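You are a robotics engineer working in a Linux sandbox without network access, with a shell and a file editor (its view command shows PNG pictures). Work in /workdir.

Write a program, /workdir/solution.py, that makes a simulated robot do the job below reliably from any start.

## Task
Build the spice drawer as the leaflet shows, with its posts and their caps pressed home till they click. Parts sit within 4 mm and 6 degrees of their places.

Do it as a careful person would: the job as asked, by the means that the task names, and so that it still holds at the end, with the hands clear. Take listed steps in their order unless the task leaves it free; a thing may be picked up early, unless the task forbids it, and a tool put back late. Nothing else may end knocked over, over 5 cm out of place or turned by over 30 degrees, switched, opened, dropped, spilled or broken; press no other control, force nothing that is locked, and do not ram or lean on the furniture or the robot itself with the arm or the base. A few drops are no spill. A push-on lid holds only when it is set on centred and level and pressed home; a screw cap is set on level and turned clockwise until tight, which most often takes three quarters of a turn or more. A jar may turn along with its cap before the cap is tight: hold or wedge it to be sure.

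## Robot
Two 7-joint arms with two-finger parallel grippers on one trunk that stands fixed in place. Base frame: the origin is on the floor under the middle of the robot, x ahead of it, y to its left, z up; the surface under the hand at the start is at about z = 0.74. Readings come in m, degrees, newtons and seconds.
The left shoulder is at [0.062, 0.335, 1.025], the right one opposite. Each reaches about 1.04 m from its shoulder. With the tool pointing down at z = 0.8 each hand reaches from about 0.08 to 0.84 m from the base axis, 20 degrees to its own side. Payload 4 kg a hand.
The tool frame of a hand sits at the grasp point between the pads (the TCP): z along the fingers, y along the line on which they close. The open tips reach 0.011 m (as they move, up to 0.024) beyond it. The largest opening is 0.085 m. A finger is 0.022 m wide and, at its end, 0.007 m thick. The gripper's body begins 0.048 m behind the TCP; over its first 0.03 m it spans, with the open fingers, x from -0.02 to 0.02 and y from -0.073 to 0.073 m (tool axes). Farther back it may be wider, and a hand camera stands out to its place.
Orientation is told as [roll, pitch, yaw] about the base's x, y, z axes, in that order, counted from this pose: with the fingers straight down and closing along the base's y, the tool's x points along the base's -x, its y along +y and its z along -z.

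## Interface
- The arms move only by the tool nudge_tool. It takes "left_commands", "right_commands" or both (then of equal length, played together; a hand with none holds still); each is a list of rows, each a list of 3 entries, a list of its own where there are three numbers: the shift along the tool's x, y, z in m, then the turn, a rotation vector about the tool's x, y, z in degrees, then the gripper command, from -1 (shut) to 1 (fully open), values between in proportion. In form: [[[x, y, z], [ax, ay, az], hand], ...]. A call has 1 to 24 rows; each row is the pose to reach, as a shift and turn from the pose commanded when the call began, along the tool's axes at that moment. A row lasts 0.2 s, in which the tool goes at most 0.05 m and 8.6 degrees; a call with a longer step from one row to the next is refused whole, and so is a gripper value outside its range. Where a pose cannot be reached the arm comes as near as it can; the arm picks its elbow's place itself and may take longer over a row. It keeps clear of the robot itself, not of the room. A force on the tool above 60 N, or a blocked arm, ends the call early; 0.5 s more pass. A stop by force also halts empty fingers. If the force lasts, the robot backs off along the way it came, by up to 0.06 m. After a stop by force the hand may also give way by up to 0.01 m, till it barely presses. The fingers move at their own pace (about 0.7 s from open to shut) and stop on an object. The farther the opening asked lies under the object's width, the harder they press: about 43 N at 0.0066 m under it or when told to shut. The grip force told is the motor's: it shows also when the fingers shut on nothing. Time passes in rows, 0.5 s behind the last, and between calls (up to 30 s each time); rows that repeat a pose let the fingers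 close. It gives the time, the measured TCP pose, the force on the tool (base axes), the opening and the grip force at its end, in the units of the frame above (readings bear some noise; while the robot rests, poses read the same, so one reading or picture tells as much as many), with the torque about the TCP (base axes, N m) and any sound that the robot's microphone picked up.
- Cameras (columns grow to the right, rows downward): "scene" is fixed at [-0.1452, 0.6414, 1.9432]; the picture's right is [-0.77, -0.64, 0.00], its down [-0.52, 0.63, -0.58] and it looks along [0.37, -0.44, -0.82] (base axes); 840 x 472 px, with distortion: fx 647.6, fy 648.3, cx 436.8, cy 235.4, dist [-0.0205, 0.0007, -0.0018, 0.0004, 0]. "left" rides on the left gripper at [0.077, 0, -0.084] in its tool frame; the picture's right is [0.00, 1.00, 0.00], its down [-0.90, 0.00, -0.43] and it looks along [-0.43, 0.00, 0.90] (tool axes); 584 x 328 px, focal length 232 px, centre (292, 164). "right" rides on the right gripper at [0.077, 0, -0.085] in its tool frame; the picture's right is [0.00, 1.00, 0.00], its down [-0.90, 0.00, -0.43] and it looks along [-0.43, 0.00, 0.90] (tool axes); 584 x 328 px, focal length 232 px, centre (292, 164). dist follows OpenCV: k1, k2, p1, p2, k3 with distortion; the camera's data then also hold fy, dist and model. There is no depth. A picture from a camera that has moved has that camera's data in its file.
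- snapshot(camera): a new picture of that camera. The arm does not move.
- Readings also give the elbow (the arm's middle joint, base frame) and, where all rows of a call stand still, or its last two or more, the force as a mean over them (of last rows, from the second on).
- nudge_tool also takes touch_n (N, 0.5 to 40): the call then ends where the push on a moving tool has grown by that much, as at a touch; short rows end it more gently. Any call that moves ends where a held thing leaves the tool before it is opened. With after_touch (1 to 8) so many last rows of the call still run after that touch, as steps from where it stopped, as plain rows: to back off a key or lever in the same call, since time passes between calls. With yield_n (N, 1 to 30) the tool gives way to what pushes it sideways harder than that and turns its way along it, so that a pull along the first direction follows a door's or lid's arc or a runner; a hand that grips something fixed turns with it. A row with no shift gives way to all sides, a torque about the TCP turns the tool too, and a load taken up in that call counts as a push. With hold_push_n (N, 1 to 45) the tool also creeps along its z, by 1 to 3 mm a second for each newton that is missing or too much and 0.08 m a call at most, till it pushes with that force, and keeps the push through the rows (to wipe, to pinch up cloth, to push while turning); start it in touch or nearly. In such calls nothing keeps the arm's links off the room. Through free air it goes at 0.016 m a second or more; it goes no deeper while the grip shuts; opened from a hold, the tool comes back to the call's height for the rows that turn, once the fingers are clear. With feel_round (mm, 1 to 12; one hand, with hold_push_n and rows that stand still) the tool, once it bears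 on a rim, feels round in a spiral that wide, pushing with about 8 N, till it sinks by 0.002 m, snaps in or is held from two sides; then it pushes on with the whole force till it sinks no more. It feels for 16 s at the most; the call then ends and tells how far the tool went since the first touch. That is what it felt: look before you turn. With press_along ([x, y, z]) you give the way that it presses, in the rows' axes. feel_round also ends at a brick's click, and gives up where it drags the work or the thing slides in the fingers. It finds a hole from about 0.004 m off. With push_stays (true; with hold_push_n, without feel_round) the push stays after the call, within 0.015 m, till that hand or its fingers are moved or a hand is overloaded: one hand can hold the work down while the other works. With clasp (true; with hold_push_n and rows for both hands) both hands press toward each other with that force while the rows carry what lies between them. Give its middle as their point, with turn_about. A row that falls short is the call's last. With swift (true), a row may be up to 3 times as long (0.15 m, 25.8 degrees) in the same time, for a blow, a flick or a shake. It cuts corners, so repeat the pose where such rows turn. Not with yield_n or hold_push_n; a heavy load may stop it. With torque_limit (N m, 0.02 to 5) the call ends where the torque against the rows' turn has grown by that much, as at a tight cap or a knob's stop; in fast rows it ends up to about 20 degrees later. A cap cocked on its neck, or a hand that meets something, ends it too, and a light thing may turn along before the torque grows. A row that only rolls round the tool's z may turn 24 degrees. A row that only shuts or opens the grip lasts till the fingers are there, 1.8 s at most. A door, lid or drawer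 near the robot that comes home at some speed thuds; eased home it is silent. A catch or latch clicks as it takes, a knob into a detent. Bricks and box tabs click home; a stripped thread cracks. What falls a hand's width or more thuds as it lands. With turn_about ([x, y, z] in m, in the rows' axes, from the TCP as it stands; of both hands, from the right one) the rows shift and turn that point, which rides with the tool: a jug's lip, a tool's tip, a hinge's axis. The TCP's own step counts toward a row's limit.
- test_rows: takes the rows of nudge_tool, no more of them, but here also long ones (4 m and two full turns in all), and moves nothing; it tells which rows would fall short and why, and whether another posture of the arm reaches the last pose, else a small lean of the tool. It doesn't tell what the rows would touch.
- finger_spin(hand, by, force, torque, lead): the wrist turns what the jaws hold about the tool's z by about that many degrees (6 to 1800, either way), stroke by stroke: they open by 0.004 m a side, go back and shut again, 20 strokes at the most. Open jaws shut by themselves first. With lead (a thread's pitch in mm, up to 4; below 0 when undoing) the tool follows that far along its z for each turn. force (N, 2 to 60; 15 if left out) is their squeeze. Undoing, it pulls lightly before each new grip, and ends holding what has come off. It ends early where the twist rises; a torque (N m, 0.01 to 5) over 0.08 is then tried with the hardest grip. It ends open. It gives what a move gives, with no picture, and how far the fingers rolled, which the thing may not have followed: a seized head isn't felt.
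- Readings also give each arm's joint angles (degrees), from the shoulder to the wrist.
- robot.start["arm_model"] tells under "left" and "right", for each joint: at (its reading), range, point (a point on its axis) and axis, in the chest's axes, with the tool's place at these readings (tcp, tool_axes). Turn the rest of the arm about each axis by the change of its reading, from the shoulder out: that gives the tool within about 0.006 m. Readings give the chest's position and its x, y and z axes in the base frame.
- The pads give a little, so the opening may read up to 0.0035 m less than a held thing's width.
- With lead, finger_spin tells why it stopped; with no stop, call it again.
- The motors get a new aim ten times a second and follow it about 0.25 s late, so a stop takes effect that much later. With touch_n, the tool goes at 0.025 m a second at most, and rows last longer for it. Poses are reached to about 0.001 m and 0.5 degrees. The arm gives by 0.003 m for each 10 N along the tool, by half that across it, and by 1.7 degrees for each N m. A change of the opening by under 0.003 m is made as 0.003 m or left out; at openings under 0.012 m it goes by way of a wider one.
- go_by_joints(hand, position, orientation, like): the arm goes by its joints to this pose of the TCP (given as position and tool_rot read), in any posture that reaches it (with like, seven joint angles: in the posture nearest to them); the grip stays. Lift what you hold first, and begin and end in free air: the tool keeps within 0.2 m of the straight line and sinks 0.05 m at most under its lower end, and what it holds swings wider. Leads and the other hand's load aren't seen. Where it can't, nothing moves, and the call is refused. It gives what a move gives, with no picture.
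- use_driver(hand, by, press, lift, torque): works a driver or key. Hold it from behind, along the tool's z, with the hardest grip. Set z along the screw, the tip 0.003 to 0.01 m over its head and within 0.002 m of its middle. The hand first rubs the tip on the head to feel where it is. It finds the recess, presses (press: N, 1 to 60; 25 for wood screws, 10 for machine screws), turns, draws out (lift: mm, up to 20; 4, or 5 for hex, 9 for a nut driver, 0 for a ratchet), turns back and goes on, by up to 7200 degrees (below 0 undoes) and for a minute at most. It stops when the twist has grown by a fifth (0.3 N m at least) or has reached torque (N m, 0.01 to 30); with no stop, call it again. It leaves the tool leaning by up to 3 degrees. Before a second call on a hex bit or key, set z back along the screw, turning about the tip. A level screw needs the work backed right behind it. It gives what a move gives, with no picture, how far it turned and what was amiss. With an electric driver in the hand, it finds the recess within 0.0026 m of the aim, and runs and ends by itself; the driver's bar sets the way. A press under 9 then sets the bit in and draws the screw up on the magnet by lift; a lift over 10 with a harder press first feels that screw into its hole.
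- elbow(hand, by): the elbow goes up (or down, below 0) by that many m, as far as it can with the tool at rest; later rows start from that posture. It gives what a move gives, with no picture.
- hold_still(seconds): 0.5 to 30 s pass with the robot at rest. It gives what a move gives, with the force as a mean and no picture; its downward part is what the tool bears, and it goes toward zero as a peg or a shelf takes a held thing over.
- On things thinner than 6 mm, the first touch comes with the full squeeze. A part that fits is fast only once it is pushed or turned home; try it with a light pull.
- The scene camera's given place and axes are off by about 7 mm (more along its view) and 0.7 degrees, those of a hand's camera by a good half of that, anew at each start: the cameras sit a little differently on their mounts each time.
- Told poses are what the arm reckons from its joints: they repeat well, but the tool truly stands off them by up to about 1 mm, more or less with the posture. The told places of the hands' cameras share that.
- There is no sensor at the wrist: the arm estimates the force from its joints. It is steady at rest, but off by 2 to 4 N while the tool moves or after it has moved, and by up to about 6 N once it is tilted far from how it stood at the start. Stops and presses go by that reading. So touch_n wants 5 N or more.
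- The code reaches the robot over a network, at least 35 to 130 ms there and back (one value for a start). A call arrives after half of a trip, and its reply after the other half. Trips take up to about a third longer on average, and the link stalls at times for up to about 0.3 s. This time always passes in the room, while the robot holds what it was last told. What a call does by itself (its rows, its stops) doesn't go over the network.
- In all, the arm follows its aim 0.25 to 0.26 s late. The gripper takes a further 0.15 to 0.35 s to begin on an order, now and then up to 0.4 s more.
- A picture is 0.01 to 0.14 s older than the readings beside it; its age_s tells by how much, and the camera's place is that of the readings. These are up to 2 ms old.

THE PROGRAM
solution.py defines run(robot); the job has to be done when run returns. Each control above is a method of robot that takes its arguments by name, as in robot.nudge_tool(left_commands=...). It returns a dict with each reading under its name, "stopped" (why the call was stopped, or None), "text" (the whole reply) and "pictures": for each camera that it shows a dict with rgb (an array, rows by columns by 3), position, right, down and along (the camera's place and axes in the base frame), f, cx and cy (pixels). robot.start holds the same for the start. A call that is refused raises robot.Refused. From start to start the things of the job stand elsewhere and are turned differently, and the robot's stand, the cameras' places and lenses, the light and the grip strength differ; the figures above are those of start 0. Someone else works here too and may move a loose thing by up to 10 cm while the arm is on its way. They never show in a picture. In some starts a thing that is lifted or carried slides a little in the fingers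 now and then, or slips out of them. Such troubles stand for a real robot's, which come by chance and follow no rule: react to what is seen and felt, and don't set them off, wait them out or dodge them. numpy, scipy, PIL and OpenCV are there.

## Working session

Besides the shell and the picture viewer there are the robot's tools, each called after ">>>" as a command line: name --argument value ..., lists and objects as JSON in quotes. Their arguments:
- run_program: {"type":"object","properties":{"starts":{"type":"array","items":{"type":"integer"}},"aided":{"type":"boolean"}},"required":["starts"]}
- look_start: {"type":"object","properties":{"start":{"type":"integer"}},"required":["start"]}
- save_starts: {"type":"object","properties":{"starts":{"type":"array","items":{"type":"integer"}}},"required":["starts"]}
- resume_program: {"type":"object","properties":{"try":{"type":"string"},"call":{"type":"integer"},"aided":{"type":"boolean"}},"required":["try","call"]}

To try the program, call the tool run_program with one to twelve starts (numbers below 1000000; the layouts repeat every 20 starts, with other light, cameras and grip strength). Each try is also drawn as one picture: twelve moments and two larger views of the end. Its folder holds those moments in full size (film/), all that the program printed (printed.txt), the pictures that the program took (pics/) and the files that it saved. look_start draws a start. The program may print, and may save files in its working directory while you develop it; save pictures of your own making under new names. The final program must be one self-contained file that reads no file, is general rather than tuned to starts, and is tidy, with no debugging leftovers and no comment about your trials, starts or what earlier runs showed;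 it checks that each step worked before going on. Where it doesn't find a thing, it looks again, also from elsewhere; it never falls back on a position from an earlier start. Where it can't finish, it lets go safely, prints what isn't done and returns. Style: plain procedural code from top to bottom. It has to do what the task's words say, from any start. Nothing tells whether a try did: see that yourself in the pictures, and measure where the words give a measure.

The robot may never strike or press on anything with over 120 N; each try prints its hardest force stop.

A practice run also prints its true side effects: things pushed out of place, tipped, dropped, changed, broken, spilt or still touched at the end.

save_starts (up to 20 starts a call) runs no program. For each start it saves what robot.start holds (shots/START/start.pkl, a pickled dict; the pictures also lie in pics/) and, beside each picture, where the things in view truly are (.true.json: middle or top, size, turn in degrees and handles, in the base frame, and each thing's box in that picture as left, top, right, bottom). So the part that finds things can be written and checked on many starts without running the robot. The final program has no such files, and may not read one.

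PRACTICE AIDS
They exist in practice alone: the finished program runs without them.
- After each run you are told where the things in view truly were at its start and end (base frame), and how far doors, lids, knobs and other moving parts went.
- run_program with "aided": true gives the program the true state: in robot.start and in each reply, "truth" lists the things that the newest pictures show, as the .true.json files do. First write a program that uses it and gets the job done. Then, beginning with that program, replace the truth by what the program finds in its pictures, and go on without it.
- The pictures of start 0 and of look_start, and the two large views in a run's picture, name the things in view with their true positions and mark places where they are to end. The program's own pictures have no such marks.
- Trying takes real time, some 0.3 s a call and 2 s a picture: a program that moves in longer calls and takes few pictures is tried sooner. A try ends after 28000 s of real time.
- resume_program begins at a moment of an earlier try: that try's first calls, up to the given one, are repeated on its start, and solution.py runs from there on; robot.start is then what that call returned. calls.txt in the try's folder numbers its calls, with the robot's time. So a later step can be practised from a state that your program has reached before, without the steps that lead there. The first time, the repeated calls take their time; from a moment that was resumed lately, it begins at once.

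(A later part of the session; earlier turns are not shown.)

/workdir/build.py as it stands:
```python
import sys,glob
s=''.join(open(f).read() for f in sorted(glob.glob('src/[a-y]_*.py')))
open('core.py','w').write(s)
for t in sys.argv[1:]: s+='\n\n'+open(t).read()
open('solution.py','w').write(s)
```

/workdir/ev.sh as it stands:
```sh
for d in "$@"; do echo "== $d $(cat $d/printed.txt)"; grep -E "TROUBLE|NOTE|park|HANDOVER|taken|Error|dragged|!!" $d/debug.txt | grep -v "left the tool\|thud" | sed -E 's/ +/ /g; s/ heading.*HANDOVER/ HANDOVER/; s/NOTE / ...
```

>>> run_program --starts '[300,301,302,303,304,305,306,307,308,309,310,311]'

```text
start 300: the program ran to its end; ended at 1706 s after 1114 calls; force stops 0; side effects: none; picture: runs/034_start300/film.png
truly, at the start (base frame, m): drawer bottom middle [0.485, 0.0, 0.751], turned -90.0 degrees; drawer front middle [0.465, 0.218, 0.777], turned 0.0 degrees; drawer back middle [0.465, 0.278, 0.777], turned -180.0 degrees; drawer side middle [0.545, -0.215, 0.777], turned 0.0 degrees; long rail middle [0.43, 0.392, 0.747], turned 0.0 degrees; short rail middle [0.323, 0.017, 0.747], turned -99.0 degrees; drawer side middle [0.545, -0.26, 0.777], turned 0.0 degrees; long rail middle [0.444, 0.482, 0.747], turned 179.0 degrees; short rail middle [0.315, -0.273, 0.747], turned 82.0 degrees; short divider middle [0.545, -0.305, 0.773], turned 0.0 degrees; short divider middle [0.545, -0.35, 0.773], turned 0.0 degrees; short divider middle [0.545, -0.395, 0.773], turned 0.0 degrees; long divider middle [0.465, 0.33, 0.773], turned 0.0 degrees; corner post middle [0.405, -0.22, 0.796], turned -90.0 degrees; corner post middle [0.405, -0.28, 0.796], turned -90.0 degrees; corner post middle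 [0.405, -0.34, 0.796], turned -90.0 degrees
truly, at the end (base frame, m): drawer bottom middle [0.485, 0.0, 0.751], turned -90.0 degrees; drawer front middle [0.392, 0.0, 0.792], turned -90.0 degrees; drawer back middle [0.568, 0.001, 0.792], turned 90.0 degrees; drawer side middle [0.485, -0.136, 0.792], turned 0.0 degrees; long rail middle [0.399, 0.001, 0.832], turned -90.0 degrees; short rail middle [0.485, -0.135, 0.832], turned -180.0 degrees; drawer side middle [0.485, 0.137, 0.792], turned 0.0 degrees; long rail middle [0.571, 0.0, 0.832], turned 90.0 degrees; short rail middle [0.485, 0.137, 0.832], turned 0.0 degrees; short divider middle [0.485, 0.0, 0.788], turned 0.0 degrees; short divider middle [0.485, -0.065, 0.788], turned 0.0 degrees; long divider middle [0.485, 0.0, 0.788], turned -90.0 degrees; corner post middle [0.571, 0.136, 0.799], turned -90.0 degrees; corner post middle [0.399, -0.136, 0.799], turned -90.0 degrees; corner post middle [0.399, 0.136, 0.799], turned -90.0 degrees; corner post middle [0.571, -0.136, 0.799], turned -90.0 degrees
The spice drawer is built.

start 301: the program ran to its end; ended at 1605 s after 1051 calls; force stops 0; side effects: none; picture: runs/034_start301/film.png
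truly, at the start (base frame, m): drawer bottom middle [0.553, 0.04, 0.751], turned -115.0 degrees; drawer front middle [0.474, 0.557, 0.773], turned -172.0 degrees; drawer back middle [0.515, 0.328, 0.777], turned -180.0 degrees; drawer side middle [0.595, -0.165, 0.777], turned 0.0 degrees; long rail middle [0.649, 0.434, 0.747], turned -174.0 degrees; short rail middle [0.341, 0.153, 0.747], turned -95.0 degrees; drawer side middle [0.595, -0.21, 0.777], turned 0.0 degrees; long rail middle [0.541, 0.484, 0.747], turned -3.0 degrees; short rail middle [0.372, -0.081, 0.747], turned -89.0 degrees; short divider middle [0.595, -0.255, 0.773], turned 0.0 degrees; short divider middle [0.595, -0.3, 0.773], turned 0.0 degrees; short divider middle [0.595, -0.345, 0.773], turned 0.0 degrees; long divider middle [0.515, 0.38, 0.773], turned 0.0 degrees; corner post middle [0.455, -0.17, 0.796], turned -90.0 degrees; corner post middle [0.455, -0.23, 0.796], turned -90.0 degrees; corner post middle [0.455, -0.29, 0.796], turned -90.0 degrees
truly, at the end (base frame, m): drawer bottom middle [0.553, 0.04, 0.751], turned -115.0 degrees; drawer front middle [0.469, 0.079, 0.792], turned -115.0 degrees; drawer back middle [0.629, 0.005, 0.792], turned 65.0 degrees; drawer side middle [0.496, -0.083, 0.792], turned -25.0 degrees; long rail middle [0.631, 0.004, 0.832], turned -115.0 degrees; short rail middle [0.497, -0.083, 0.832], turned -25.0 degrees; drawer side middle [0.61, 0.163, 0.792], turned -25.0 degrees; long rail middle [0.475, 0.076, 0.832], turned 65.0 degrees; short rail middle [0.611, 0.163, 0.832], turned -25.0 degrees; short divider middle [0.554, 0.04, 0.788], turned -25.0 degrees; short divider middle [0.527, -0.019, 0.788], turned -25.0 degrees; short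 divider middle [0.581, 0.099, 0.788], turned -25.0 degrees; long divider middle [0.554, 0.04, 0.788], turned 65.0 degrees; corner post middle [0.688, 0.127, 0.799], turned -115.0 degrees; corner post middle [0.532, 0.199, 0.799], turned -115.0 degrees; corner post middle [0.418, -0.048, 0.799], turned -115.0 degrees
The spice drawer is built.

start 302: the program ran to its end; ended at 1594 s after 1066 calls; force stops 0; side effects: none; picture: runs/034_start302/film.png
truly, at the start (base frame, m): drawer bottom middle [0.585, -0.047, 0.751], turned -86.0 degrees; drawer front middle [0.565, 0.167, 0.777], turned 0.0 degrees; drawer back middle [0.565, 0.228, 0.777], turned -180.0 degrees; drawer side middle [0.645, -0.265, 0.777], turned 0.0 degrees; long rail middle [0.633, 0.327, 0.747], turned -6.0 degrees; short rail middle [0.408, 0.08, 0.747], turned -92.0 degrees; drawer side middle [0.645, -0.31, 0.777], turned 0.0 degrees; long rail middle [0.62, 0.498, 0.747], turned -23.0 degrees; short rail middle [0.393, -0.188, 0.747], turned -102.0 degrees; short divider middle [0.645, -0.355, 0.773], turned 0.0 degrees; short divider middle [0.645, -0.4, 0.773], turned 0.0 degrees; short divider middle [0.645, -0.445, 0.773], turned 0.0 degrees; long divider middle [0.565, 0.28, 0.773], turned 0.0 degrees; corner post middle [0.505, -0.27, 0.796], turned -90.0 degrees; corner post middle [0.505, -0.33, 0.796], turned -90.0 degrees; corner post middle [0.505, -0.39, 0.796], turned -90.0 degrees
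truly, at the end (base frame, m): drawer bottom middle [0.585, -0.046, 0.751], turned -86.0 degrees; drawer front middle [0.492, -0.052, 0.792], turned -86.0 degrees; drawer back middle [0.669, -0.041, 0.792], turned 94.0 degrees; drawer side middle [0.577, 0.09, 0.792], turned 4.0 degrees; long rail middle [0.5, -0.052, 0.832], turned -86.0 degrees; short rail middle [0.577, 0.09, 0.832], turned -176.0 degrees; drawer side middle [0.594, -0.181, 0.792], turned 4.0 degrees; long rail middle [0.671, -0.041, 0.832], turned -86.0 degrees; short rail middle [0.594, -0.181, 0.832], turned -176.0 degrees; short divider middle [0.585, -0.046, 0.788], turned 4.0 degrees; short divider middle [0.581, 0.019, 0.788], turned 4.0 degrees; short divider middle [0.589, -0.112, 0.788], turned 4.0 degrees; long divider middle [0.585, -0.047, 0.788], turned -86.0 degrees; corner post middle [0.662, 0.095, 0.799], turned -86.0 degrees; corner post middle [0.68, -0.176, 0.799], turned -86.0 degrees; corner post middle [0.491, 0.084, 0.799], turned -86.0 degrees
The spice drawer is built.

start 303: the program ran to its end; ended at 1558 s after 996 calls; force stops 0; side effects: none; picture: runs/034_start303/film.png
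truly, at the start (base frame, m): drawer bottom middle [0.527, 0.099, 0.751], turned -90.0 degrees; drawer front middle [0.515, 0.318, 0.777], turned 0.0 degrees; drawer back middle [0.515, 0.378, 0.777], turned -180.0 degrees; drawer side middle [0.595, -0.115, 0.777], turned 0.0 degrees; long rail middle [0.456, 0.648, 0.747], turned 46.0 degrees; short rail middle [0.329, 0.194, 0.747], turned -94.0 degrees; drawer side middle [0.595, -0.16, 0.777], turned 0.0 degrees; long rail middle [0.56, 0.491, 0.747], turned -177.0 degrees; short rail middle [0.342, 0.015, 0.747], turned -112.0 degrees; short divider middle [0.595, -0.205, 0.773], turned 0.0 degrees; short divider middle [0.595, -0.25, 0.773], turned 0.0 degrees; short divider middle [0.571, -0.332, 0.769], turned -10.0 degrees; long divider middle [0.515, 0.43, 0.773], turned 0.0 degrees; corner post middle [0.455, -0.12, 0.796], turned -90.0 degrees; corner post middle [0.455, -0.18, 0.796], turned -90.0 degrees; corner post middle [0.455, -0.24, 0.796], turned -90.0 degrees
truly, at the end (base frame, m): drawer bottom middle [0.527, 0.099, 0.751], turned -90.0 degrees; drawer front middle [0.433, 0.099, 0.792], turned -90.0 degrees; drawer back middle [0.61, 0.099, 0.792], turned 90.0 degrees; drawer side middle [0.527, 0.234, 0.792], turned 0.0 degrees; long rail middle [0.613, 0.098, 0.832], turned 90.0 degrees; short rail middle [0.526, -0.037, 0.832], turned 180.0 degrees; drawer side middle [0.527, -0.038, 0.792], turned 0.0 degrees; long rail middle [0.441, 0.099, 0.832], turned 90.0 degrees; short rail middle [0.527, 0.235, 0.832], turned 180.0 degrees; short divider middle [0.527, 0.099, 0.788], turned 0.0 degrees; short divider middle [0.527, 0.034, 0.788], turned 0.0 degrees; short divider middle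 [0.527, 0.164, 0.788], turned 0.0 degrees; long divider middle [0.526, 0.099, 0.788], turned -90.0 degrees; corner post middle [0.613, 0.235, 0.799], turned -90.0 degrees; corner post middle [0.44, -0.037, 0.799], turned -90.0 degrees; corner post middle [0.612, -0.037, 0.799], turned -90.0 degrees
The spice drawer is built.

start 304: the program ran to its end; ended at 1504 s after 1006 calls; force stops 0; side effects: none; picture: runs/034_start304/film.png
truly, at the start (base frame, m): drawer bottom middle [0.535, -0.05, 0.751], turned -90.0 degrees; drawer front middle [0.515, 0.168, 0.777], turned 0.0 degrees; drawer back middle [0.515, 0.228, 0.777], turned -180.0 degrees; drawer side middle [0.588, -0.233, 0.773], turned 1.0 degrees; long rail middle [0.478, 0.353, 0.747], turned 16.0 degrees; short rail middle [0.359, 0.041, 0.747], turned -88.0 degrees; drawer side middle [0.587, -0.31, 0.777], turned 0.0 degrees; long rail middle [0.469, 0.462, 0.747], turned -168.0 degrees; short rail middle [0.409, -0.001, 0.747], turned 90.0 degrees; short divider middle [0.595, -0.355, 0.773], turned 0.0 degrees; short divider middle [0.595, -0.4, 0.773], turned 0.0 degrees; short divider middle [0.595, -0.445, 0.773], turned 0.0 degrees; long divider middle [0.515, 0.28, 0.773], turned 0.0 degrees; corner post middle [0.455, -0.27, 0.796], turned -90.0 degrees; corner post middle [0.455, -0.33, 0.796], turned -90.0 degrees; corner post middle [0.455, -0.39, 0.796], turned -90.0 degrees
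truly, at the end (base frame, m): drawer bottom middle [0.535, -0.05, 0.751], turned -90.0 degrees; drawer front middle [0.442, -0.049, 0.792], turned -90.0 degrees; drawer back middle [0.619, -0.05, 0.792], turned 90.0 degrees; drawer side middle [0.535, -0.185, 0.792], turned 0.0 degrees; long rail middle [0.621, -0.049, 0.832], turned 90.0 degrees; short rail middle [0.535, -0.185, 0.832], turned 0.0 degrees; drawer side middle [0.535, 0.087, 0.792], turned 0.0 degrees; long rail middle [0.45, -0.05, 0.832], turned 90.0 degrees; short rail middle [0.535, 0.086, 0.832], turned 180.0 degrees; short divider middle [0.535, -0.049, 0.788], turned 0.0 degrees; short divider middle [0.535, 0.015, 0.788], turned 0.0 degrees; short divider middle [0.535, -0.114, 0.788], turned 0.0 degrees; long divider middle [0.535, -0.049, 0.788], turned -90.0 degrees; corner post middle [0.449, -0.186, 0.799], turned -90.0 degrees; corner post middle [0.621, -0.186, 0.799], turned -90.0 degrees; corner post middle [0.449, 0.086, 0.799], turned -90.0 degrees
The spice drawer is built.

start 305: the program ran to its end; ended at 1745 s after 1145 calls; force stops 0; side effects: none; picture: runs/034_start305/film.png
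truly, at the start (base frame, m): drawer bottom middle [0.659, 0.016, 0.751], turned 2.0 degrees; drawer front middle [0.615, 0.168, 0.777], turned 0.0 degrees; drawer back middle [0.615, 0.228, 0.777], turned -180.0 degrees; drawer side middle [0.695, -0.265, 0.777], turned 0.0 degrees; long rail middle [0.615, 0.335, 0.747], turned 0.0 degrees; short rail middle [0.451, 0.202, 0.747], turned -94.0 degrees; drawer side middle [0.695, -0.31, 0.777], turned 0.0 degrees; long rail middle [0.655, 0.472, 0.747], turned 1.0 degrees; short rail middle [0.439, -0.182, 0.747], turned -83.0 degrees; short divider middle [0.695, -0.355, 0.773], turned 0.0 degrees; short divider middle [0.695, -0.4, 0.773], turned 0.0 degrees; short divider middle [0.695, -0.445, 0.773], turned 0.0 degrees; long divider middle [0.615, 0.28, 0.773], turned 0.0 degrees; corner post middle [0.555, -0.27, 0.796], turned -90.0 degrees; corner post middle [0.555, -0.33, 0.796], turned -90.0 degrees; corner post middle [0.555, -0.39, 0.796], turned -90.0 degrees
truly, at the end (base frame, m): drawer bottom middle [0.618, 0.017, 0.751], turned 1.0 degrees; drawer front middle [0.616, 0.111, 0.792], turned -179.0 degrees; drawer back middle [0.619, -0.066, 0.792], turned 1.0 degrees; drawer side middle [0.754, 0.02, 0.792], turned 91.0 degrees; long rail middle [0.617, 0.103, 0.832], turned 1.0 degrees; short rail middle [0.754, 0.019, 0.832], turned -89.0 degrees; drawer side middle [0.482, 0.016, 0.792], turned 91.0 degrees; long rail middle [0.62, -0.068, 0.832], turned 1.0 degrees; short rail middle [0.482, 0.016, 0.832], turned -89.0 degrees; short divider middle [0.553, 0.017, 0.788], turned 91.0 degrees; short divider middle [0.618, 0.018, 0.788], turned -89.0 degrees; short divider middle [0.683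, 0.019, 0.788], turned 91.0 degrees; long divider middle [0.619, 0.018, 0.788], turned 1.0 degrees; corner post middle [0.753, 0.105, 0.799], turned 1.0 degrees; corner post middle [0.483, -0.071, 0.799], turned -89.0 degrees; corner post middle [0.481, 0.101, 0.799], turned -89.0 degrees
The spice drawer is built.

start 306: the program ran to its end; ended at 1709 s after 1091 calls; force stops 0; side effects: none; picture: runs/034_start306/film.png
truly, at the start (base frame, m): drawer bottom middle [0.679, 0.062, 0.751], turned 77.0 degrees; drawer front middle [0.615, 0.268, 0.777], turned 0.0 degrees; drawer back middle [0.615, 0.328, 0.777], turned -180.0 degrees; drawer side middle [0.69, -0.14, 0.773], turned 3.0 degrees; long rail middle [0.631, 0.435, 0.747], turned 1.0 degrees; short rail middle [0.449, 0.14, 0.747], turned 83.0 degrees; drawer side middle [0.695, -0.21, 0.777], turned 0.0 degrees; long rail middle [0.537, 0.594, 0.747], turned -54.0 degrees; short rail middle [0.474, -0.053, 0.747], turned -89.0 degrees; short divider middle [0.695, -0.255, 0.773], turned 0.0 degrees; short divider middle [0.695, -0.3, 0.773], turned 0.0 degrees; short divider middle [0.787, -0.368, 0.769], turned 21.0 degrees; long divider middle [0.615, 0.38, 0.773], turned 0.0 degrees; corner post middle [0.555, -0.17, 0.796], turned -90.0 degrees; corner post middle [0.555, -0.23, 0.796], turned -90.0 degrees; corner post middle [0.555, -0.29, 0.796], turned -90.0 degrees
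truly, at the end (base frame, m): drawer bottom middle [0.641, 0.062, 0.751], turned 79.0 degrees; drawer front middle [0.549, 0.08, 0.792], turned -101.0 degrees; drawer back middle [0.723, 0.046, 0.792], turned 79.0 degrees; drawer side middle [0.614, -0.071, 0.792], turned -12.0 degrees; long rail middle [0.557, 0.079, 0.832], turned 79.0 degrees; short rail middle [0.668, 0.195, 0.832], turned 169.0 degrees; drawer side middle [0.667, 0.195, 0.792], turned -11.0 degrees; long rail middle [0.725, 0.045, 0.832], turned -101.0 degrees; short rail middle [0.614, -0.072, 0.832], turned 168.0 degrees; short divider middle [0.628, -0.001, 0.788], turned -11.0 degrees; short divider middle [0.641, 0.061, 0.788], turned -11.0 degrees; short divider middle [0.654, 0.125, 0.788], turned -11.0 degrees; long divider middle [0.641, 0.062, 0.788], turned 79.0 degrees; corner post middle [0.752, 0.178, 0.799], turned -12.0 degrees; corner post middle [0.698, -0.089, 0.799], turned -102.0 degrees; corner post middle [0.583, 0.212, 0.799], turned -101.0 degrees
The spice drawer is built.

start 307: the program ran to its end; ended at 1607 s after 1028 calls; force stops 0; side effects: none; picture: runs/034_start307/film.png
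truly, at the start (base frame, m): drawer bottom middle [0.535, -0.1, 0.751], turned -90.0 degrees; drawer front middle [0.515, 0.118, 0.777], turned 0.0 degrees; drawer back middle [0.515, 0.178, 0.777], turned -180.0 degrees; drawer side middle [0.595, -0.315, 0.777], turned 0.0 degrees; long rail middle [0.594, 0.273, 0.747], turned -6.0 degrees; short rail middle [0.342, -0.119, 0.747], turned -99.0 degrees; drawer side middle [0.595, -0.36, 0.777], turned 0.0 degrees; long rail middle [0.58, 0.373, 0.747], turned 10.0 degrees; short rail middle [0.396, -0.169, 0.747], turned -85.0 degrees; short divider middle [0.595, -0.405, 0.773], turned 0.0 degrees; short divider middle [0.595, -0.45, 0.773], turned 0.0 degrees; short divider middle [0.555, -0.541, 0.769], turned 3.0 degrees; long divider middle [0.515, 0.23, 0.773], turned 0.0 degrees; corner post middle [0.455, -0.32, 0.796], turned -90.0 degrees; corner post middle [0.455, -0.38, 0.796], turned -90.0 degrees; corner post middle [0.455, -0.44, 0.796], turned -90.0 degrees
truly, at the end (base frame, m): drawer bottom middle [0.535, -0.1, 0.751], turned -90.0 degrees; drawer front middle [0.442, -0.1, 0.792], turned -90.0 degrees; drawer back middle [0.619, -0.1, 0.792], turned 90.0 degrees; drawer side middle [0.535, -0.235, 0.792], turned 0.0 degrees; long rail middle [0.449, -0.099, 0.832], turned -90.0 degrees; short rail middle [0.535, 0.036, 0.832], turned -180.0 degrees; drawer side middle [0.535, 0.037, 0.792], turned 0.0 degrees; long rail middle [0.621, -0.1, 0.832], turned -90.0 degrees; short rail middle [0.535, -0.235, 0.832], turned -180.0 degrees; short divider middle [0.535, -0.1, 0.788], turned 0.0 degrees; short divider middle [0.535, -0.165, 0.788], turned 0.0 degrees; short divider middle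 [0.535, -0.035, 0.788], turned 0.0 degrees; long divider middle [0.535, -0.1, 0.788], turned -90.0 degrees; corner post middle [0.621, 0.036, 0.799], turned -90.0 degrees; corner post middle [0.449, 0.036, 0.799], turned -90.0 degrees; corner post middle [0.621, -0.236, 0.799], turned -90.0 degrees
The spice drawer is built.

start 308: the program ran to its end; ended at 2008 s after 1233 calls; force stops 0; side effects: none; picture: runs/034_start308/film.png
truly, at the start (base frame, m): drawer bottom middle [0.537, -0.002, 0.751], turned -90.0 degrees; drawer front middle [0.629, 0.502, 0.773], turned 167.0 degrees; drawer back middle [0.515, 0.278, 0.777], turned -180.0 degrees; drawer side middle [0.595, -0.215, 0.777], turned 0.0 degrees; long rail middle [0.53, 0.38, 0.747], turned -3.0 degrees; short rail middle [0.356, 0.222, 0.747], turned -87.0 degrees; drawer side middle [0.595, -0.26, 0.777], turned 0.0 degrees; long rail middle [0.56, 0.426, 0.747], turned 1.0 degrees; short rail middle [0.349, 0.035, 0.747], turned -114.0 degrees; short divider middle [0.595, -0.305, 0.773], turned 0.0 degrees; short divider middle [0.595, -0.35, 0.773], turned 0.0 degrees; short divider middle [0.595, -0.395, 0.773], turned 0.0 degrees; long divider middle [0.515, 0.33, 0.773], turned 0.0 degrees; corner post middle [0.455, -0.22, 0.796], turned -90.0 degrees; corner post middle [0.455, -0.28, 0.796], turned -90.0 degrees; corner post middle [0.455, -0.34, 0.796], turned -90.0 degrees
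truly, at the end (base frame, m): drawer bottom middle [0.537, -0.002, 0.751], turned -90.0 degrees; drawer front middle [0.444, -0.003, 0.792], turned -90.0 degrees; drawer back middle [0.62, -0.002, 0.792], turned 90.0 degrees; drawer side middle [0.537, 0.134, 0.792], turned 0.0 degrees; long rail middle [0.451, -0.002, 0.832], turned -90.0 degrees; short rail middle [0.537, 0.134, 0.832], turned 0.0 degrees; drawer side middle [0.536, -0.137, 0.792], turned 0.0 degrees; long rail middle [0.623, -0.002, 0.832], turned -90.0 degrees; short rail middle [0.537, -0.138, 0.832], turned 180.0 degrees; short divider middle [0.536, -0.067, 0.788], turned 0.0 degrees; short divider middle [0.536, 0.062, 0.788], turned -180.0 degrees; short divider middle [0.536, -0.002, 0.788], turned 0.0 degrees; long divider middle [0.536, -0.002, 0.788], turned -90.0 degrees; corner post middle [0.623, 0.134, 0.799], turned -90.0 degrees; corner post middle [0.623, -0.138, 0.799], turned -90.0 degrees; corner post middle [0.451, 0.134, 0.799], turned 180.0 degrees
The spice drawer is built.

start 309: the program ran to its end; ended at 1588 s after 1024 calls; force stops 0; side effects: none; picture: runs/034_start309/film.png
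truly, at the start (base frame, m): drawer bottom middle [0.635, 0.0, 0.751], turned -90.0 degrees; drawer front middle [0.615, 0.218, 0.777], turned 0.0 degrees; drawer back middle [0.615, 0.278, 0.777], turned -180.0 degrees; drawer side middle [0.699, -0.186, 0.773], turned -2.0 degrees; long rail middle [0.628, 0.426, 0.747], turned -8.0 degrees; short rail middle [0.502, 0.091, 0.747], turned -90.0 degrees; drawer side middle [0.695, -0.26, 0.777], turned 0.0 degrees; long rail middle [0.575, 0.553, 0.747], turned -13.0 degrees; short rail middle [0.475, -0.118, 0.747], turned -65.0 degrees; short divider middle [0.695, -0.305, 0.773], turned 0.0 degrees; short divider middle [0.695, -0.35, 0.773], turned 0.0 degrees; short divider middle [0.695, -0.395, 0.773], turned 0.0 degrees; long divider middle [0.615, 0.33, 0.773], turned 0.0 degrees; corner post middle [0.555, -0.22, 0.796], turned -90.0 degrees; corner post middle [0.555, -0.28, 0.796], turned -90.0 degrees; corner post middle [0.555, -0.34, 0.796], turned -90.0 degrees
truly, at the end (base frame, m): drawer bottom middle [0.635, 0.0, 0.751], turned -90.0 degrees; drawer front middle [0.542, 0.0, 0.792], turned -90.0 degrees; drawer back middle [0.719, 0.0, 0.792], turned 90.0 degrees; drawer side middle [0.635, 0.136, 0.792], turned 0.0 degrees; long rail middle [0.55, 0.001, 0.832], turned -90.0 degrees; short rail middle [0.635, -0.135, 0.832], turned 180.0 degrees; drawer side middle [0.635, -0.135, 0.792], turned 0.0 degrees; long rail middle [0.722, 0.001, 0.832], turned -90.0 degrees; short rail middle [0.635, 0.136, 0.832], turned 0.0 degrees; short divider middle [0.636, 0.065, 0.788], turned 0.0 degrees; short divider middle [0.635, -0.001, 0.788], turned 0.0 degrees; short divider middle [0.636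, -0.065, 0.788], turned 0.0 degrees; long divider middle [0.636, 0.0, 0.788], turned 90.0 degrees; corner post middle [0.721, -0.136, 0.799], turned -90.0 degrees; corner post middle [0.721, 0.136, 0.799], turned -90.0 degrees; corner post middle [0.549, -0.136, 0.799], turned -90.0 degrees
The spice drawer is built.

start 310: the program ran to its end; ended at 1992 s after 1194 calls; force stops 0; side effects: none; picture: runs/034_start310/film.png
truly, at the start (base frame, m): drawer bottom middle [0.535, 0.0, 0.751], turned -90.0 degrees; drawer front middle [0.515, 0.218, 0.777], turned 0.0 degrees; drawer back middle [0.515, 0.278, 0.777], turned -180.0 degrees; drawer side middle [0.595, -0.215, 0.777], turned 0.0 degrees; long rail middle [0.5, 0.375, 0.747], turned -2.0 degrees; short rail middle [0.335, 0.134, 0.747], turned 87.0 degrees; drawer side middle [0.595, -0.26, 0.777], turned 0.0 degrees; long rail middle [0.509, 0.529, 0.747], turned -136.0 degrees; short rail middle [0.352, -0.107, 0.747], turned 92.0 degrees; short divider middle [0.6, -0.305, 0.773], turned -1.0 degrees; short divider middle [0.595, -0.35, 0.773], turned 0.0 degrees; short divider middle [0.595, -0.395, 0.773], turned 0.0 degrees; long divider middle [0.515, 0.33, 0.773], turned 0.0 degrees; corner post middle [0.455, -0.22, 0.796], turned -90.0 degrees; corner post middle [0.455, -0.28, 0.796], turned -90.0 degrees; corner post middle [0.455, -0.34, 0.796], turned -90.0 degrees
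truly, at the end (base frame, m): drawer bottom middle [0.564, -0.03, 0.751], turned -100.0 degrees; drawer front middle [0.472, -0.013, 0.792], turned -100.0 degrees; drawer back middle [0.646, -0.043, 0.792], turned 80.0 degrees; drawer side middle [0.541, -0.163, 0.792], turned -10.0 degrees; long rail middle [0.479, -0.014, 0.832], turned -100.0 degrees; short rail middle [0.587, 0.105, 0.832], turned -10.0 degrees; drawer side middle [0.587, 0.105, 0.792], turned -10.0 degrees; long rail middle [0.648, -0.043, 0.832], turned -100.0 degrees; short rail middle [0.541, -0.163, 0.832], turned 170.0 degrees; short divider middle [0.575, 0.036, 0.788], turned -9.0 degrees; short divider middle [0.564, -0.028, 0.788], turned -10.0 degrees; short divider middle [0.553, -0.092, 0.788], turned -10.0 degrees; long divider middle [0.564, -0.028, 0.788], turned -100.0 degrees; corner post middle [0.672, 0.09, 0.799], turned -100.0 degrees; corner post middle [0.626, -0.178, 0.799], turned -100.0 degrees; corner post middle [0.456, -0.149, 0.799], turned -100.0 degrees
Not done, because something is in the way of the cap. Still to be set in: 1 x cap.

start 311: the program ran to its end; ended at 1555 s after 1018 calls; force stops 0; side effects: none; picture: runs/034_start311/film.png
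truly, at the start (base frame, m): drawer bottom middle [0.688, -0.031, 0.751], turned -82.0 degrees; drawer front middle [0.615, 0.168, 0.777], turned 0.0 degrees; drawer back middle [0.615, 0.228, 0.777], turned -180.0 degrees; drawer side middle [0.695, -0.265, 0.777], turned 0.0 degrees; long rail middle [0.654, 0.362, 0.747], turned -4.0 degrees; short rail middle [0.473, 0.043, 0.747], turned -122.0 degrees; drawer side middle [0.695, -0.235, 0.773], turned 0.0 degrees; long rail middle [0.656, 0.461, 0.747], turned 167.0 degrees; short rail middle [0.481, -0.159, 0.747], turned -82.0 degrees; short divider middle [0.695, -0.355, 0.773], turned 0.0 degrees; short divider middle [0.695, -0.4, 0.773], turned 0.0 degrees; short divider middle [0.695, -0.445, 0.773], turned 0.0 degrees; long divider middle [0.615, 0.28, 0.773], turned 0.0 degrees; corner post middle [0.555, -0.27, 0.796], turned -90.0 degrees; corner post middle [0.555, -0.33, 0.796], turned -90.0 degrees; corner post middle [0.555, -0.39, 0.796], turned -90.0 degrees
truly, at the end (base frame, m): drawer bottom middle [0.689, -0.031, 0.751], turned -82.0 degrees; drawer front middle [0.596, -0.044, 0.792], turned -82.0 degrees; drawer back middle [0.772, -0.019, 0.792], turned 98.0 degrees; drawer side middle [0.707, -0.165, 0.792], turned 8.0 degrees; long rail middle [0.773, -0.019, 0.832], turned -82.0 degrees; short rail middle [0.708, -0.165, 0.832], turned -172.0 degrees; drawer side middle [0.669, 0.104, 0.792], turned 8.0 degrees; long rail middle [0.603, -0.044, 0.832], turned 98.0 degrees; short rail middle [0.669, 0.103, 0.832], turned -172.0 degrees; short divider middle [0.679, 0.034, 0.788], turned 8.0 degrees; short divider middle [0.697, -0.095, 0.788], turned 8.0 degrees; short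 divider middle [0.688, -0.031, 0.788], turned 8.0 degrees; long divider middle [0.688, -0.031, 0.788], turned -82.0 degrees; corner post middle [0.793, -0.153, 0.799], turned -172.0 degrees; corner post middle [0.754, 0.116, 0.799], turned -82.0 degrees; corner post middle [0.584, 0.091, 0.799], turned -82.0 degrees
The spice drawer is built.
```

View /workdir/runs/034_start310/film.png

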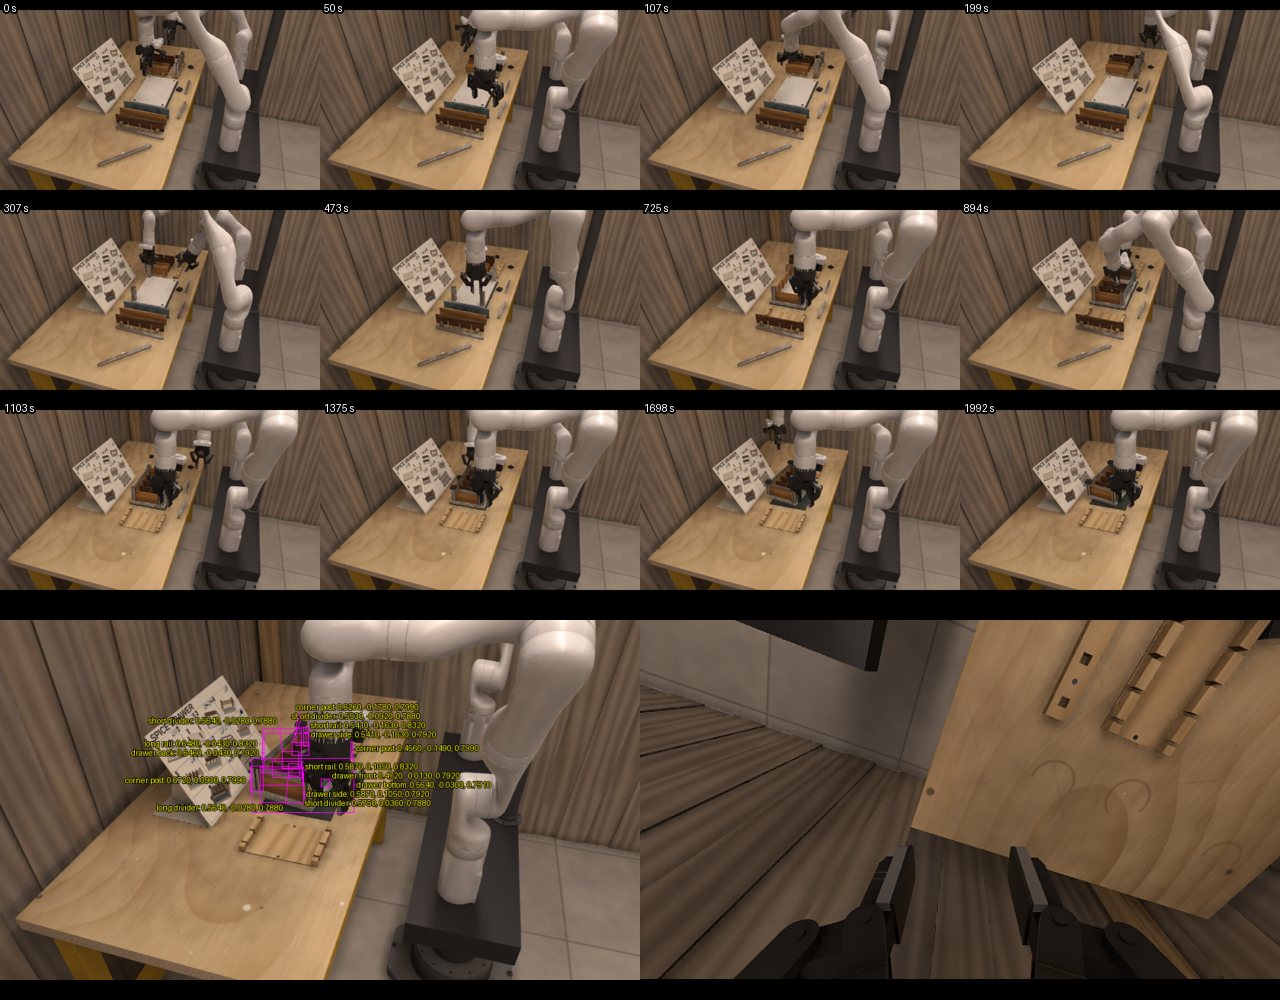

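```bash
cd /workdir; cp solution.py fallback_034.py; ls runs/034_start310 runs/034_start310/film; ls runs/034_start310/pics | wc -l; ls runs/034_start310/pics | tail -5; tail -5 runs/034_start310/calls.txt; grep -v "nudge_tool$\|go_by_joints$\|snapshot$" runs/034_start310/calls.txt | head
```

```text
runs/034_start310:
calls.txt
film
film.png
pics
printed.txt
solution.py

runs/034_start310/film:
00_0s.png
01_50s.png
02_107s.png
03_199s.png
04_307s.png
05_473s.png
06_725s.png
07_894s.png
08_1103s.png
09_1375s.png
10_1698s.png
11_1992s.png
694
983_left.png
996_left.json
996_left.png
998_left.json
998_left.png
1190 1982.7 s nudge_tool
1191 1984.2 s nudge_tool
1192 1987.0 s go_by_joints
1193 1989.3 s go_by_joints
1194 1991.9 s go_by_joints
```

```bash
cd /workdir; cat > pm.py <<'E'
# pm.py RUN first last [step] : montage of a run's pictures by call number
import sys,glob,re,cv2,numpy as np
d=sys.argv[1]; a,b=int(sys.argv[2]),int(sys.argv[3]); st=int(sys.argv[4]) if len(sys.argv)>4 else 1
T={int(l.split()[0]):l.split()[1] for l in open(d+'/calls.txt') if l[0].isdigit()}
fs=sorted((int(re.findall(r'(\d+)_',f.split('/')[-1])[0]),f) for f in glob.glob(d+'/pics/*.png'))
fs=[x for x in fs if a<=x[0]<=b][::st][:30]; ims=[]
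for n,f in fs:
    im=cv2.resize(cv2.imread(f),(390,219),interpolation=cv2.INTER_AREA); cv2.putText(im,'%d %s %s'%(n,f.split('_')[-1][:1],T.get(n,'')),(3,14),0,0.5,(0,255,255),1); ims.append(im)
ims+=[ims[0]*0]*(-len(ims)%5)
cv2.imwrite('o.png',np.vstack([np.hstack(ims[i:i+5]) for i in range(0,len(ims),5)])); print([n for n,f in fs])
E
python3 pm.py runs/034_start310 900 1194 3
```

```text
[905, 921, 925, 952, 967, 971, 996, 1011, 1015, 1038, 1045, 1051, 1074, 1081, 1092, 1106, 1114, 1125, 1139, 1146, 1158, 1172, 1179, 1190]
```

View /workdir/o.png

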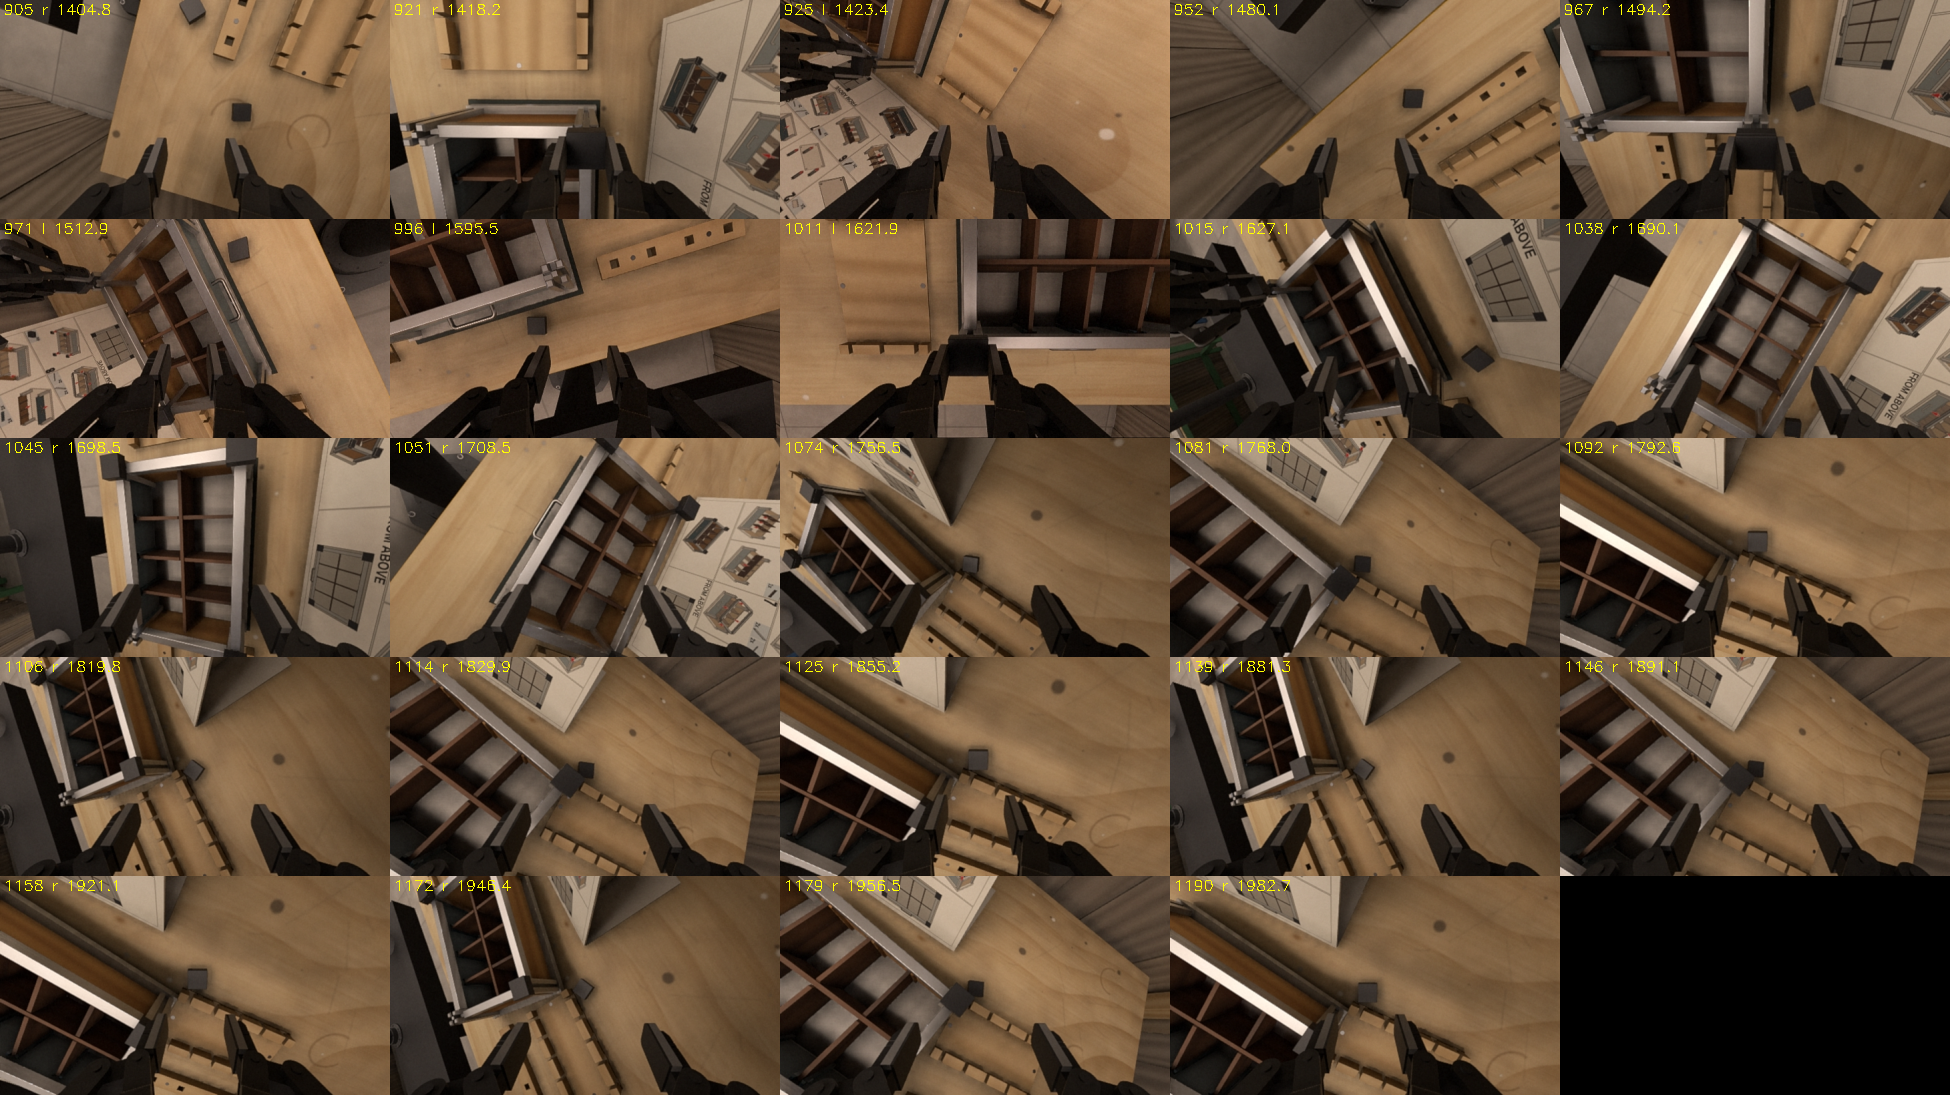

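```bash
cd /workdir; python3 build.py dbg.py; sed -n 1050,1076p runs/034_start310/calls.txt | tr '\n' ';'
```

```text
1050 1705.4 s snapshot;1051 1708.5 s go_by_joints;1052 1712.0 s go_by_joints;1053 1714.8 s go_by_joints;1054 1718.1 s go_by_joints;1055 1718.1 s snapshot;1056 1720.7 s nudge_tool;1057 1724.9 s go_by_joints;1058 1728.7 s go_by_joints;1059 1728.8 s snapshot;1060 1730.0 s go_by_joints;1061 1730.1 s snapshot;1062 1734.3 s nudge_tool;1063 1735.9 s nudge_tool;1064 1738.4 s go_by_joints;1065 1740.8 s go_by_joints;1066 1743.5 s go_by_joints;1067 1744.8 s nudge_tool;1068 1747.4 s go_by_joints;1069 1749.5 s go_by_joints;1070 1751.3 s go_by_joints;1071 1751.4 s snapshot;1072 1753.1 s go_by_joints;1073 1753.1 s snapshot;1074 1756.5 s go_by_joints;1075 1756.6 s snapshot;1076 1759.6 s go_by_joints;
```

>>> run_program --starts '[310]' --aided true

```text
start 310: the program ran to its end; ended at 1726 s after 1088 calls; force stops 0; side effects: none; picture: runs/035_start310/film.png
truly, at the start (base frame, m): drawer bottom middle [0.535, 0.0, 0.751], turned -90.0 degrees; drawer front middle [0.515, 0.218, 0.777], turned 0.0 degrees; drawer back middle [0.515, 0.278, 0.777], turned -180.0 degrees; drawer side middle [0.595, -0.215, 0.777], turned 0.0 degrees; long rail middle [0.5, 0.375, 0.747], turned -2.0 degrees; short rail middle [0.335, 0.134, 0.747], turned 87.0 degrees; drawer side middle [0.595, -0.26, 0.777], turned 0.0 degrees; long rail middle [0.509, 0.529, 0.747], turned -136.0 degrees; short rail middle [0.352, -0.107, 0.747], turned 92.0 degrees; short divider middle [0.6, -0.305, 0.773], turned -1.0 degrees; short divider middle [0.595, -0.35, 0.773], turned 0.0 degrees; short divider middle [0.595, -0.395, 0.773], turned 0.0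 degrees; long divider middle [0.515, 0.33, 0.773], turned 0.0 degrees; corner post middle [0.455, -0.22, 0.796], turned -90.0 degrees; corner post middle [0.455, -0.28, 0.796], turned -90.0 degrees; corner post middle [0.455, -0.34, 0.796], turned -90.0 degrees
truly, at the end (base frame, m): drawer bottom middle [0.535, 0.0, 0.751], turned -90.0 degrees; drawer front middle [0.442, 0.001, 0.792], turned -90.0 degrees; drawer back middle [0.619, 0.0, 0.792], turned 90.0 degrees; drawer side middle [0.535, -0.135, 0.792], turned 0.0 degrees; long rail middle [0.45, 0.0, 0.832], turned -90.0 degrees; short rail middle [0.535, 0.136, 0.832], turned 0.0 degrees; drawer side middle [0.535, 0.137, 0.792], turned 0.0 degrees; long rail middle [0.621, 0.0, 0.832], turned -90.0 degrees; short rail middle [0.536, -0.135, 0.832], turned -180.0 degrees; short divider middle [0.535, 0.0, 0.788], turned -180.0 degrees; short divider middle [0.535, 0.065, 0.788], turned 0.0 degrees; short divider middle [0.535, -0.064, 0.788], turned 0.0 degrees; long divider middle [0.534, 0.0, 0.788], turned -90.0 degrees; corner post middle [0.621, 0.136, 0.799], turned -90.0 degrees; corner post middle [0.449, -0.136, 0.799], turned -90.0 degrees; corner post middle [0.449, 0.136, 0.799], turned -90.0 degrees
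DONE 21
```

```bash
cd /workdir; sh ev.sh runs/035_start310; awk '$1+0>=1655 && $1+0<=1800' runs/035_start310/debug.txt | grep -v placed | cut -c1-170
```

```text
== runs/035_start310 DONE 21
 366.4 TROUBLE Trouble( the post has slipped out [ 0.46 -0.28 0.87]
 392.4 found post [ 0.46 -0.28 0.8 ] [-0. -0. 1.] 90.414
 905.1 TROUBLE Trouble( the short divider has slipped out [ 0.6 -0.3 0.9]
 942.1 found short divider [ 0.63 -0.33 0.77] [-0. 1. 0.03] -1.286
 942.1 BUILD short divider right 6.413 [ 0.63 -0.3 ] to [0.54 0. ] HANDOVER
1012.9 taken 5.2 [ 3.2 0.4 -4.5] [ 0.2 -0.5 -0.9]
1660.7   drawer left 0.687 533 [-1.27 -0.99 -0.  ] [0.  0.  0.1]
1660.7   drawer right 0.675 634 [0.68 0.86 0.26] [-0.08 -0.05 -0.05]
1660.7   hold 0.85 40 [-0.75  0.08  0.54] [-0.01 -0.05 -0.  ]
1660.7   hold 0.8 85 [ 1.27  0.66 -0.66] [-0.05 -0.02  0.01]
1662.3   drawer left 0.683 458 [-0.47  0.08  0.  ] [ 0.   -0.   -0.07]
1662.3   drawer right 0.704 585 [1.15 0.97 0.42] [-0.09 -0.03 -0.02]
1662.3   hold 0.675 40 [-0.36 -0.03 -0.17] [ 0.01 -0.   -0.01]
1662.3   hold 0.772 79 [-0.01 -0.08  0.06] [ 0.02 -0.03 -0.03]
1663.5   line
1664.6   sunk 0.778 [-0.4 -0.5 -0.1] [-0.02 -0.03  0.01]
1665.4   press [ 0.   0.  -2.3] [-0.3 -0.7  0.7] False
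1666.2   press [ 0.   0.  -2.6] [-1.1  0.   3.7] False
1667.0   press [ 0.2 -0.1 -2.7] [-1.2  0.   7.9] False
1667.7   press [ 0.4 -0.3 -2.7] [-1.8  0.4 10.7] False
1668.5   press [ 0.2 -0.4 -3.3] [-1.3  0.7 14.9] False
1669.3   press [-0.3 -0.3 -3.9] [-1.2  1.9 16.3] True
1672.2   drawer left 0.671 520 [ 0.06 -0.09  0.  ] [ 0.   -0.    0.06]
1672.2   drawer right 0.755 560 [1.23 0.9  0.73] [-0.08 -0.04 -0.11]
1717.1   drawer right 0.653 7719 [1.58 1.16 0.01] [ 0.   -0.   -0.04]
```

```bash
cd /workdir; ls runs/034_start310/pics | grep png | awk -F_ '$1>=1044 && $1<=1076' | sort -n | tr '\n' ' '; cat runs/034_start310/pics/1058_right.json 2>/dev/null | head -30; python3 pm.py runs/034_start310 1044 1078 1
```

```text
1045_right.png 1047_right.png 1049_right.png 1051_right.png 1069_right.png 1071_right.png 1074_right.png 1076_right.png [1045, 1047, 1049, 1051, 1069, 1071, 1074, 1076, 1078]
```

View /workdir/o.png

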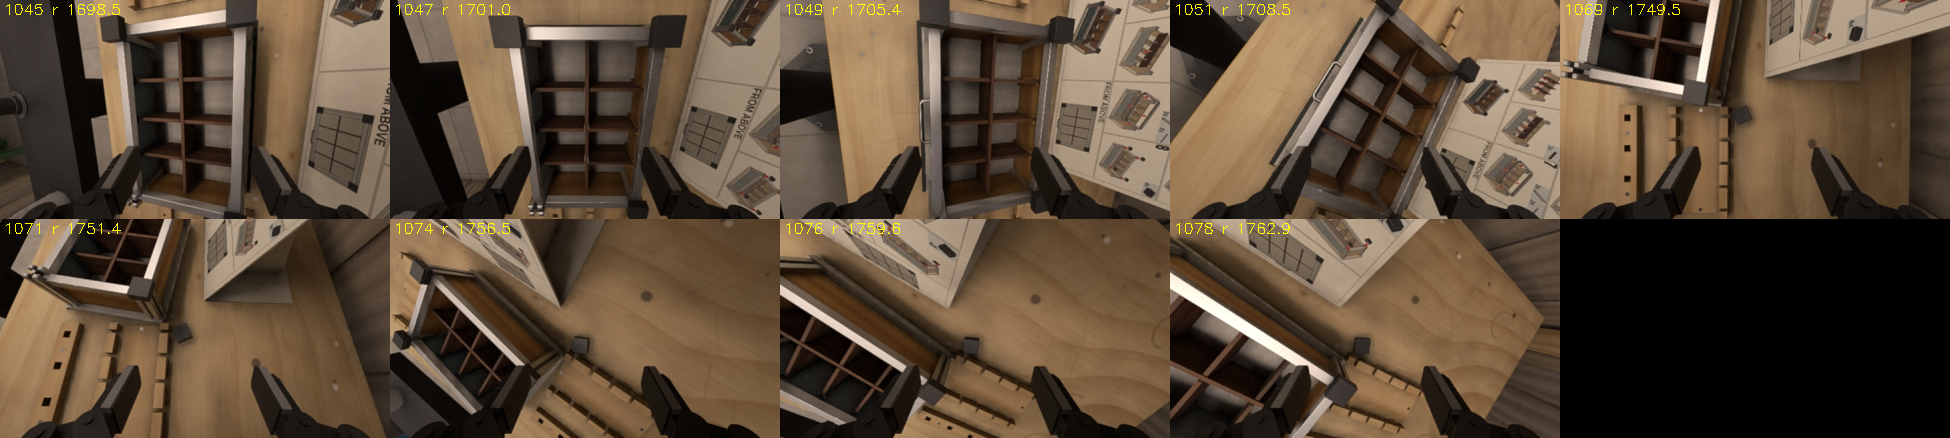

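```bash
cd /workdir; grep snapshot runs/034_start310/calls.txt | awk '$1>=940 && $1<=1110{printf "%s(%s) ",$1,$2}'; echo; ls runs/034_start310/pics | grep png | awk -F_ '$1>=930 && $1<=1110' | sort -n | tr '\n' ' '; echo; cat runs/034_start310/pics/1069_right.json; grep -c snapshot runs/034_start310/calls.txt
```

```text
950(1478.4) 951(1478.6) 953(1480.2) 954(1480.4) 964(1489.0) 965(1489.2) 977(1524.5) 979(1526.9) 981(1530.2) 983(1532.2) 985(1534.3) 987(1537.0) 989(1542.3) 1006(1614.6) 1008(1616.3) 1011(1621.9) 1013(1624.2) 1015(1627.1) 1018(1631.3) 1023(1643.6) 1027(1667.5) 1029(1668.8) 1039(1690.2) 1041(1692.0) 1043(1695.4) 1045(1698.5) 1047(1701.0) 1050(1705.4) 1055(1718.1) 1059(1728.8) 1061(1730.1) 1071(1751.4) 1073(1753.1) 1075(1756.6) 1077(1759.7) 1079(1763.0) 1082(1768.1) 1087(1780.8) 1091(1791.3) 1093(1792.6) 1103(1814.7) 1105(1816.4) 1107(1819.9) 1109(1822.9) 
942_right.png 943_left.png 952_right.png 954_right.png 956_right.png 967_right.png 968_left.png 970_right.png 971_left.png 982_right.png 983_left.png 996_left.png 998_left.png 1000_left.png 1011_left.png 1012_right.png 1014_left.png 1015_right.png 1025_left.png 1026_right.png 1038_right.png 1040_right.png 1043_right.png 1045_right.png 1047_right.png 1049_right.png 1051_right.png 1069_right.png 1071_right.png 1074_right.png 1076_right.png 1078_right.png 1081_right.png 1086_right.png 1090_right.png 1092_right.png 1102_right.png 1104_right.png 1106_right.png 1109_right.png 
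{"position": [0.707, -0.205, 1.0602], "right": [1.0, 0.0011, -0.0016], "down": [0.0011, -0.9999, 0.0121], "along": [-0.0016, -0.0121, -0.9999], "f": 232.0, "cx": 292.0, "cy": 164.0, "age_s": 0.141}344
```

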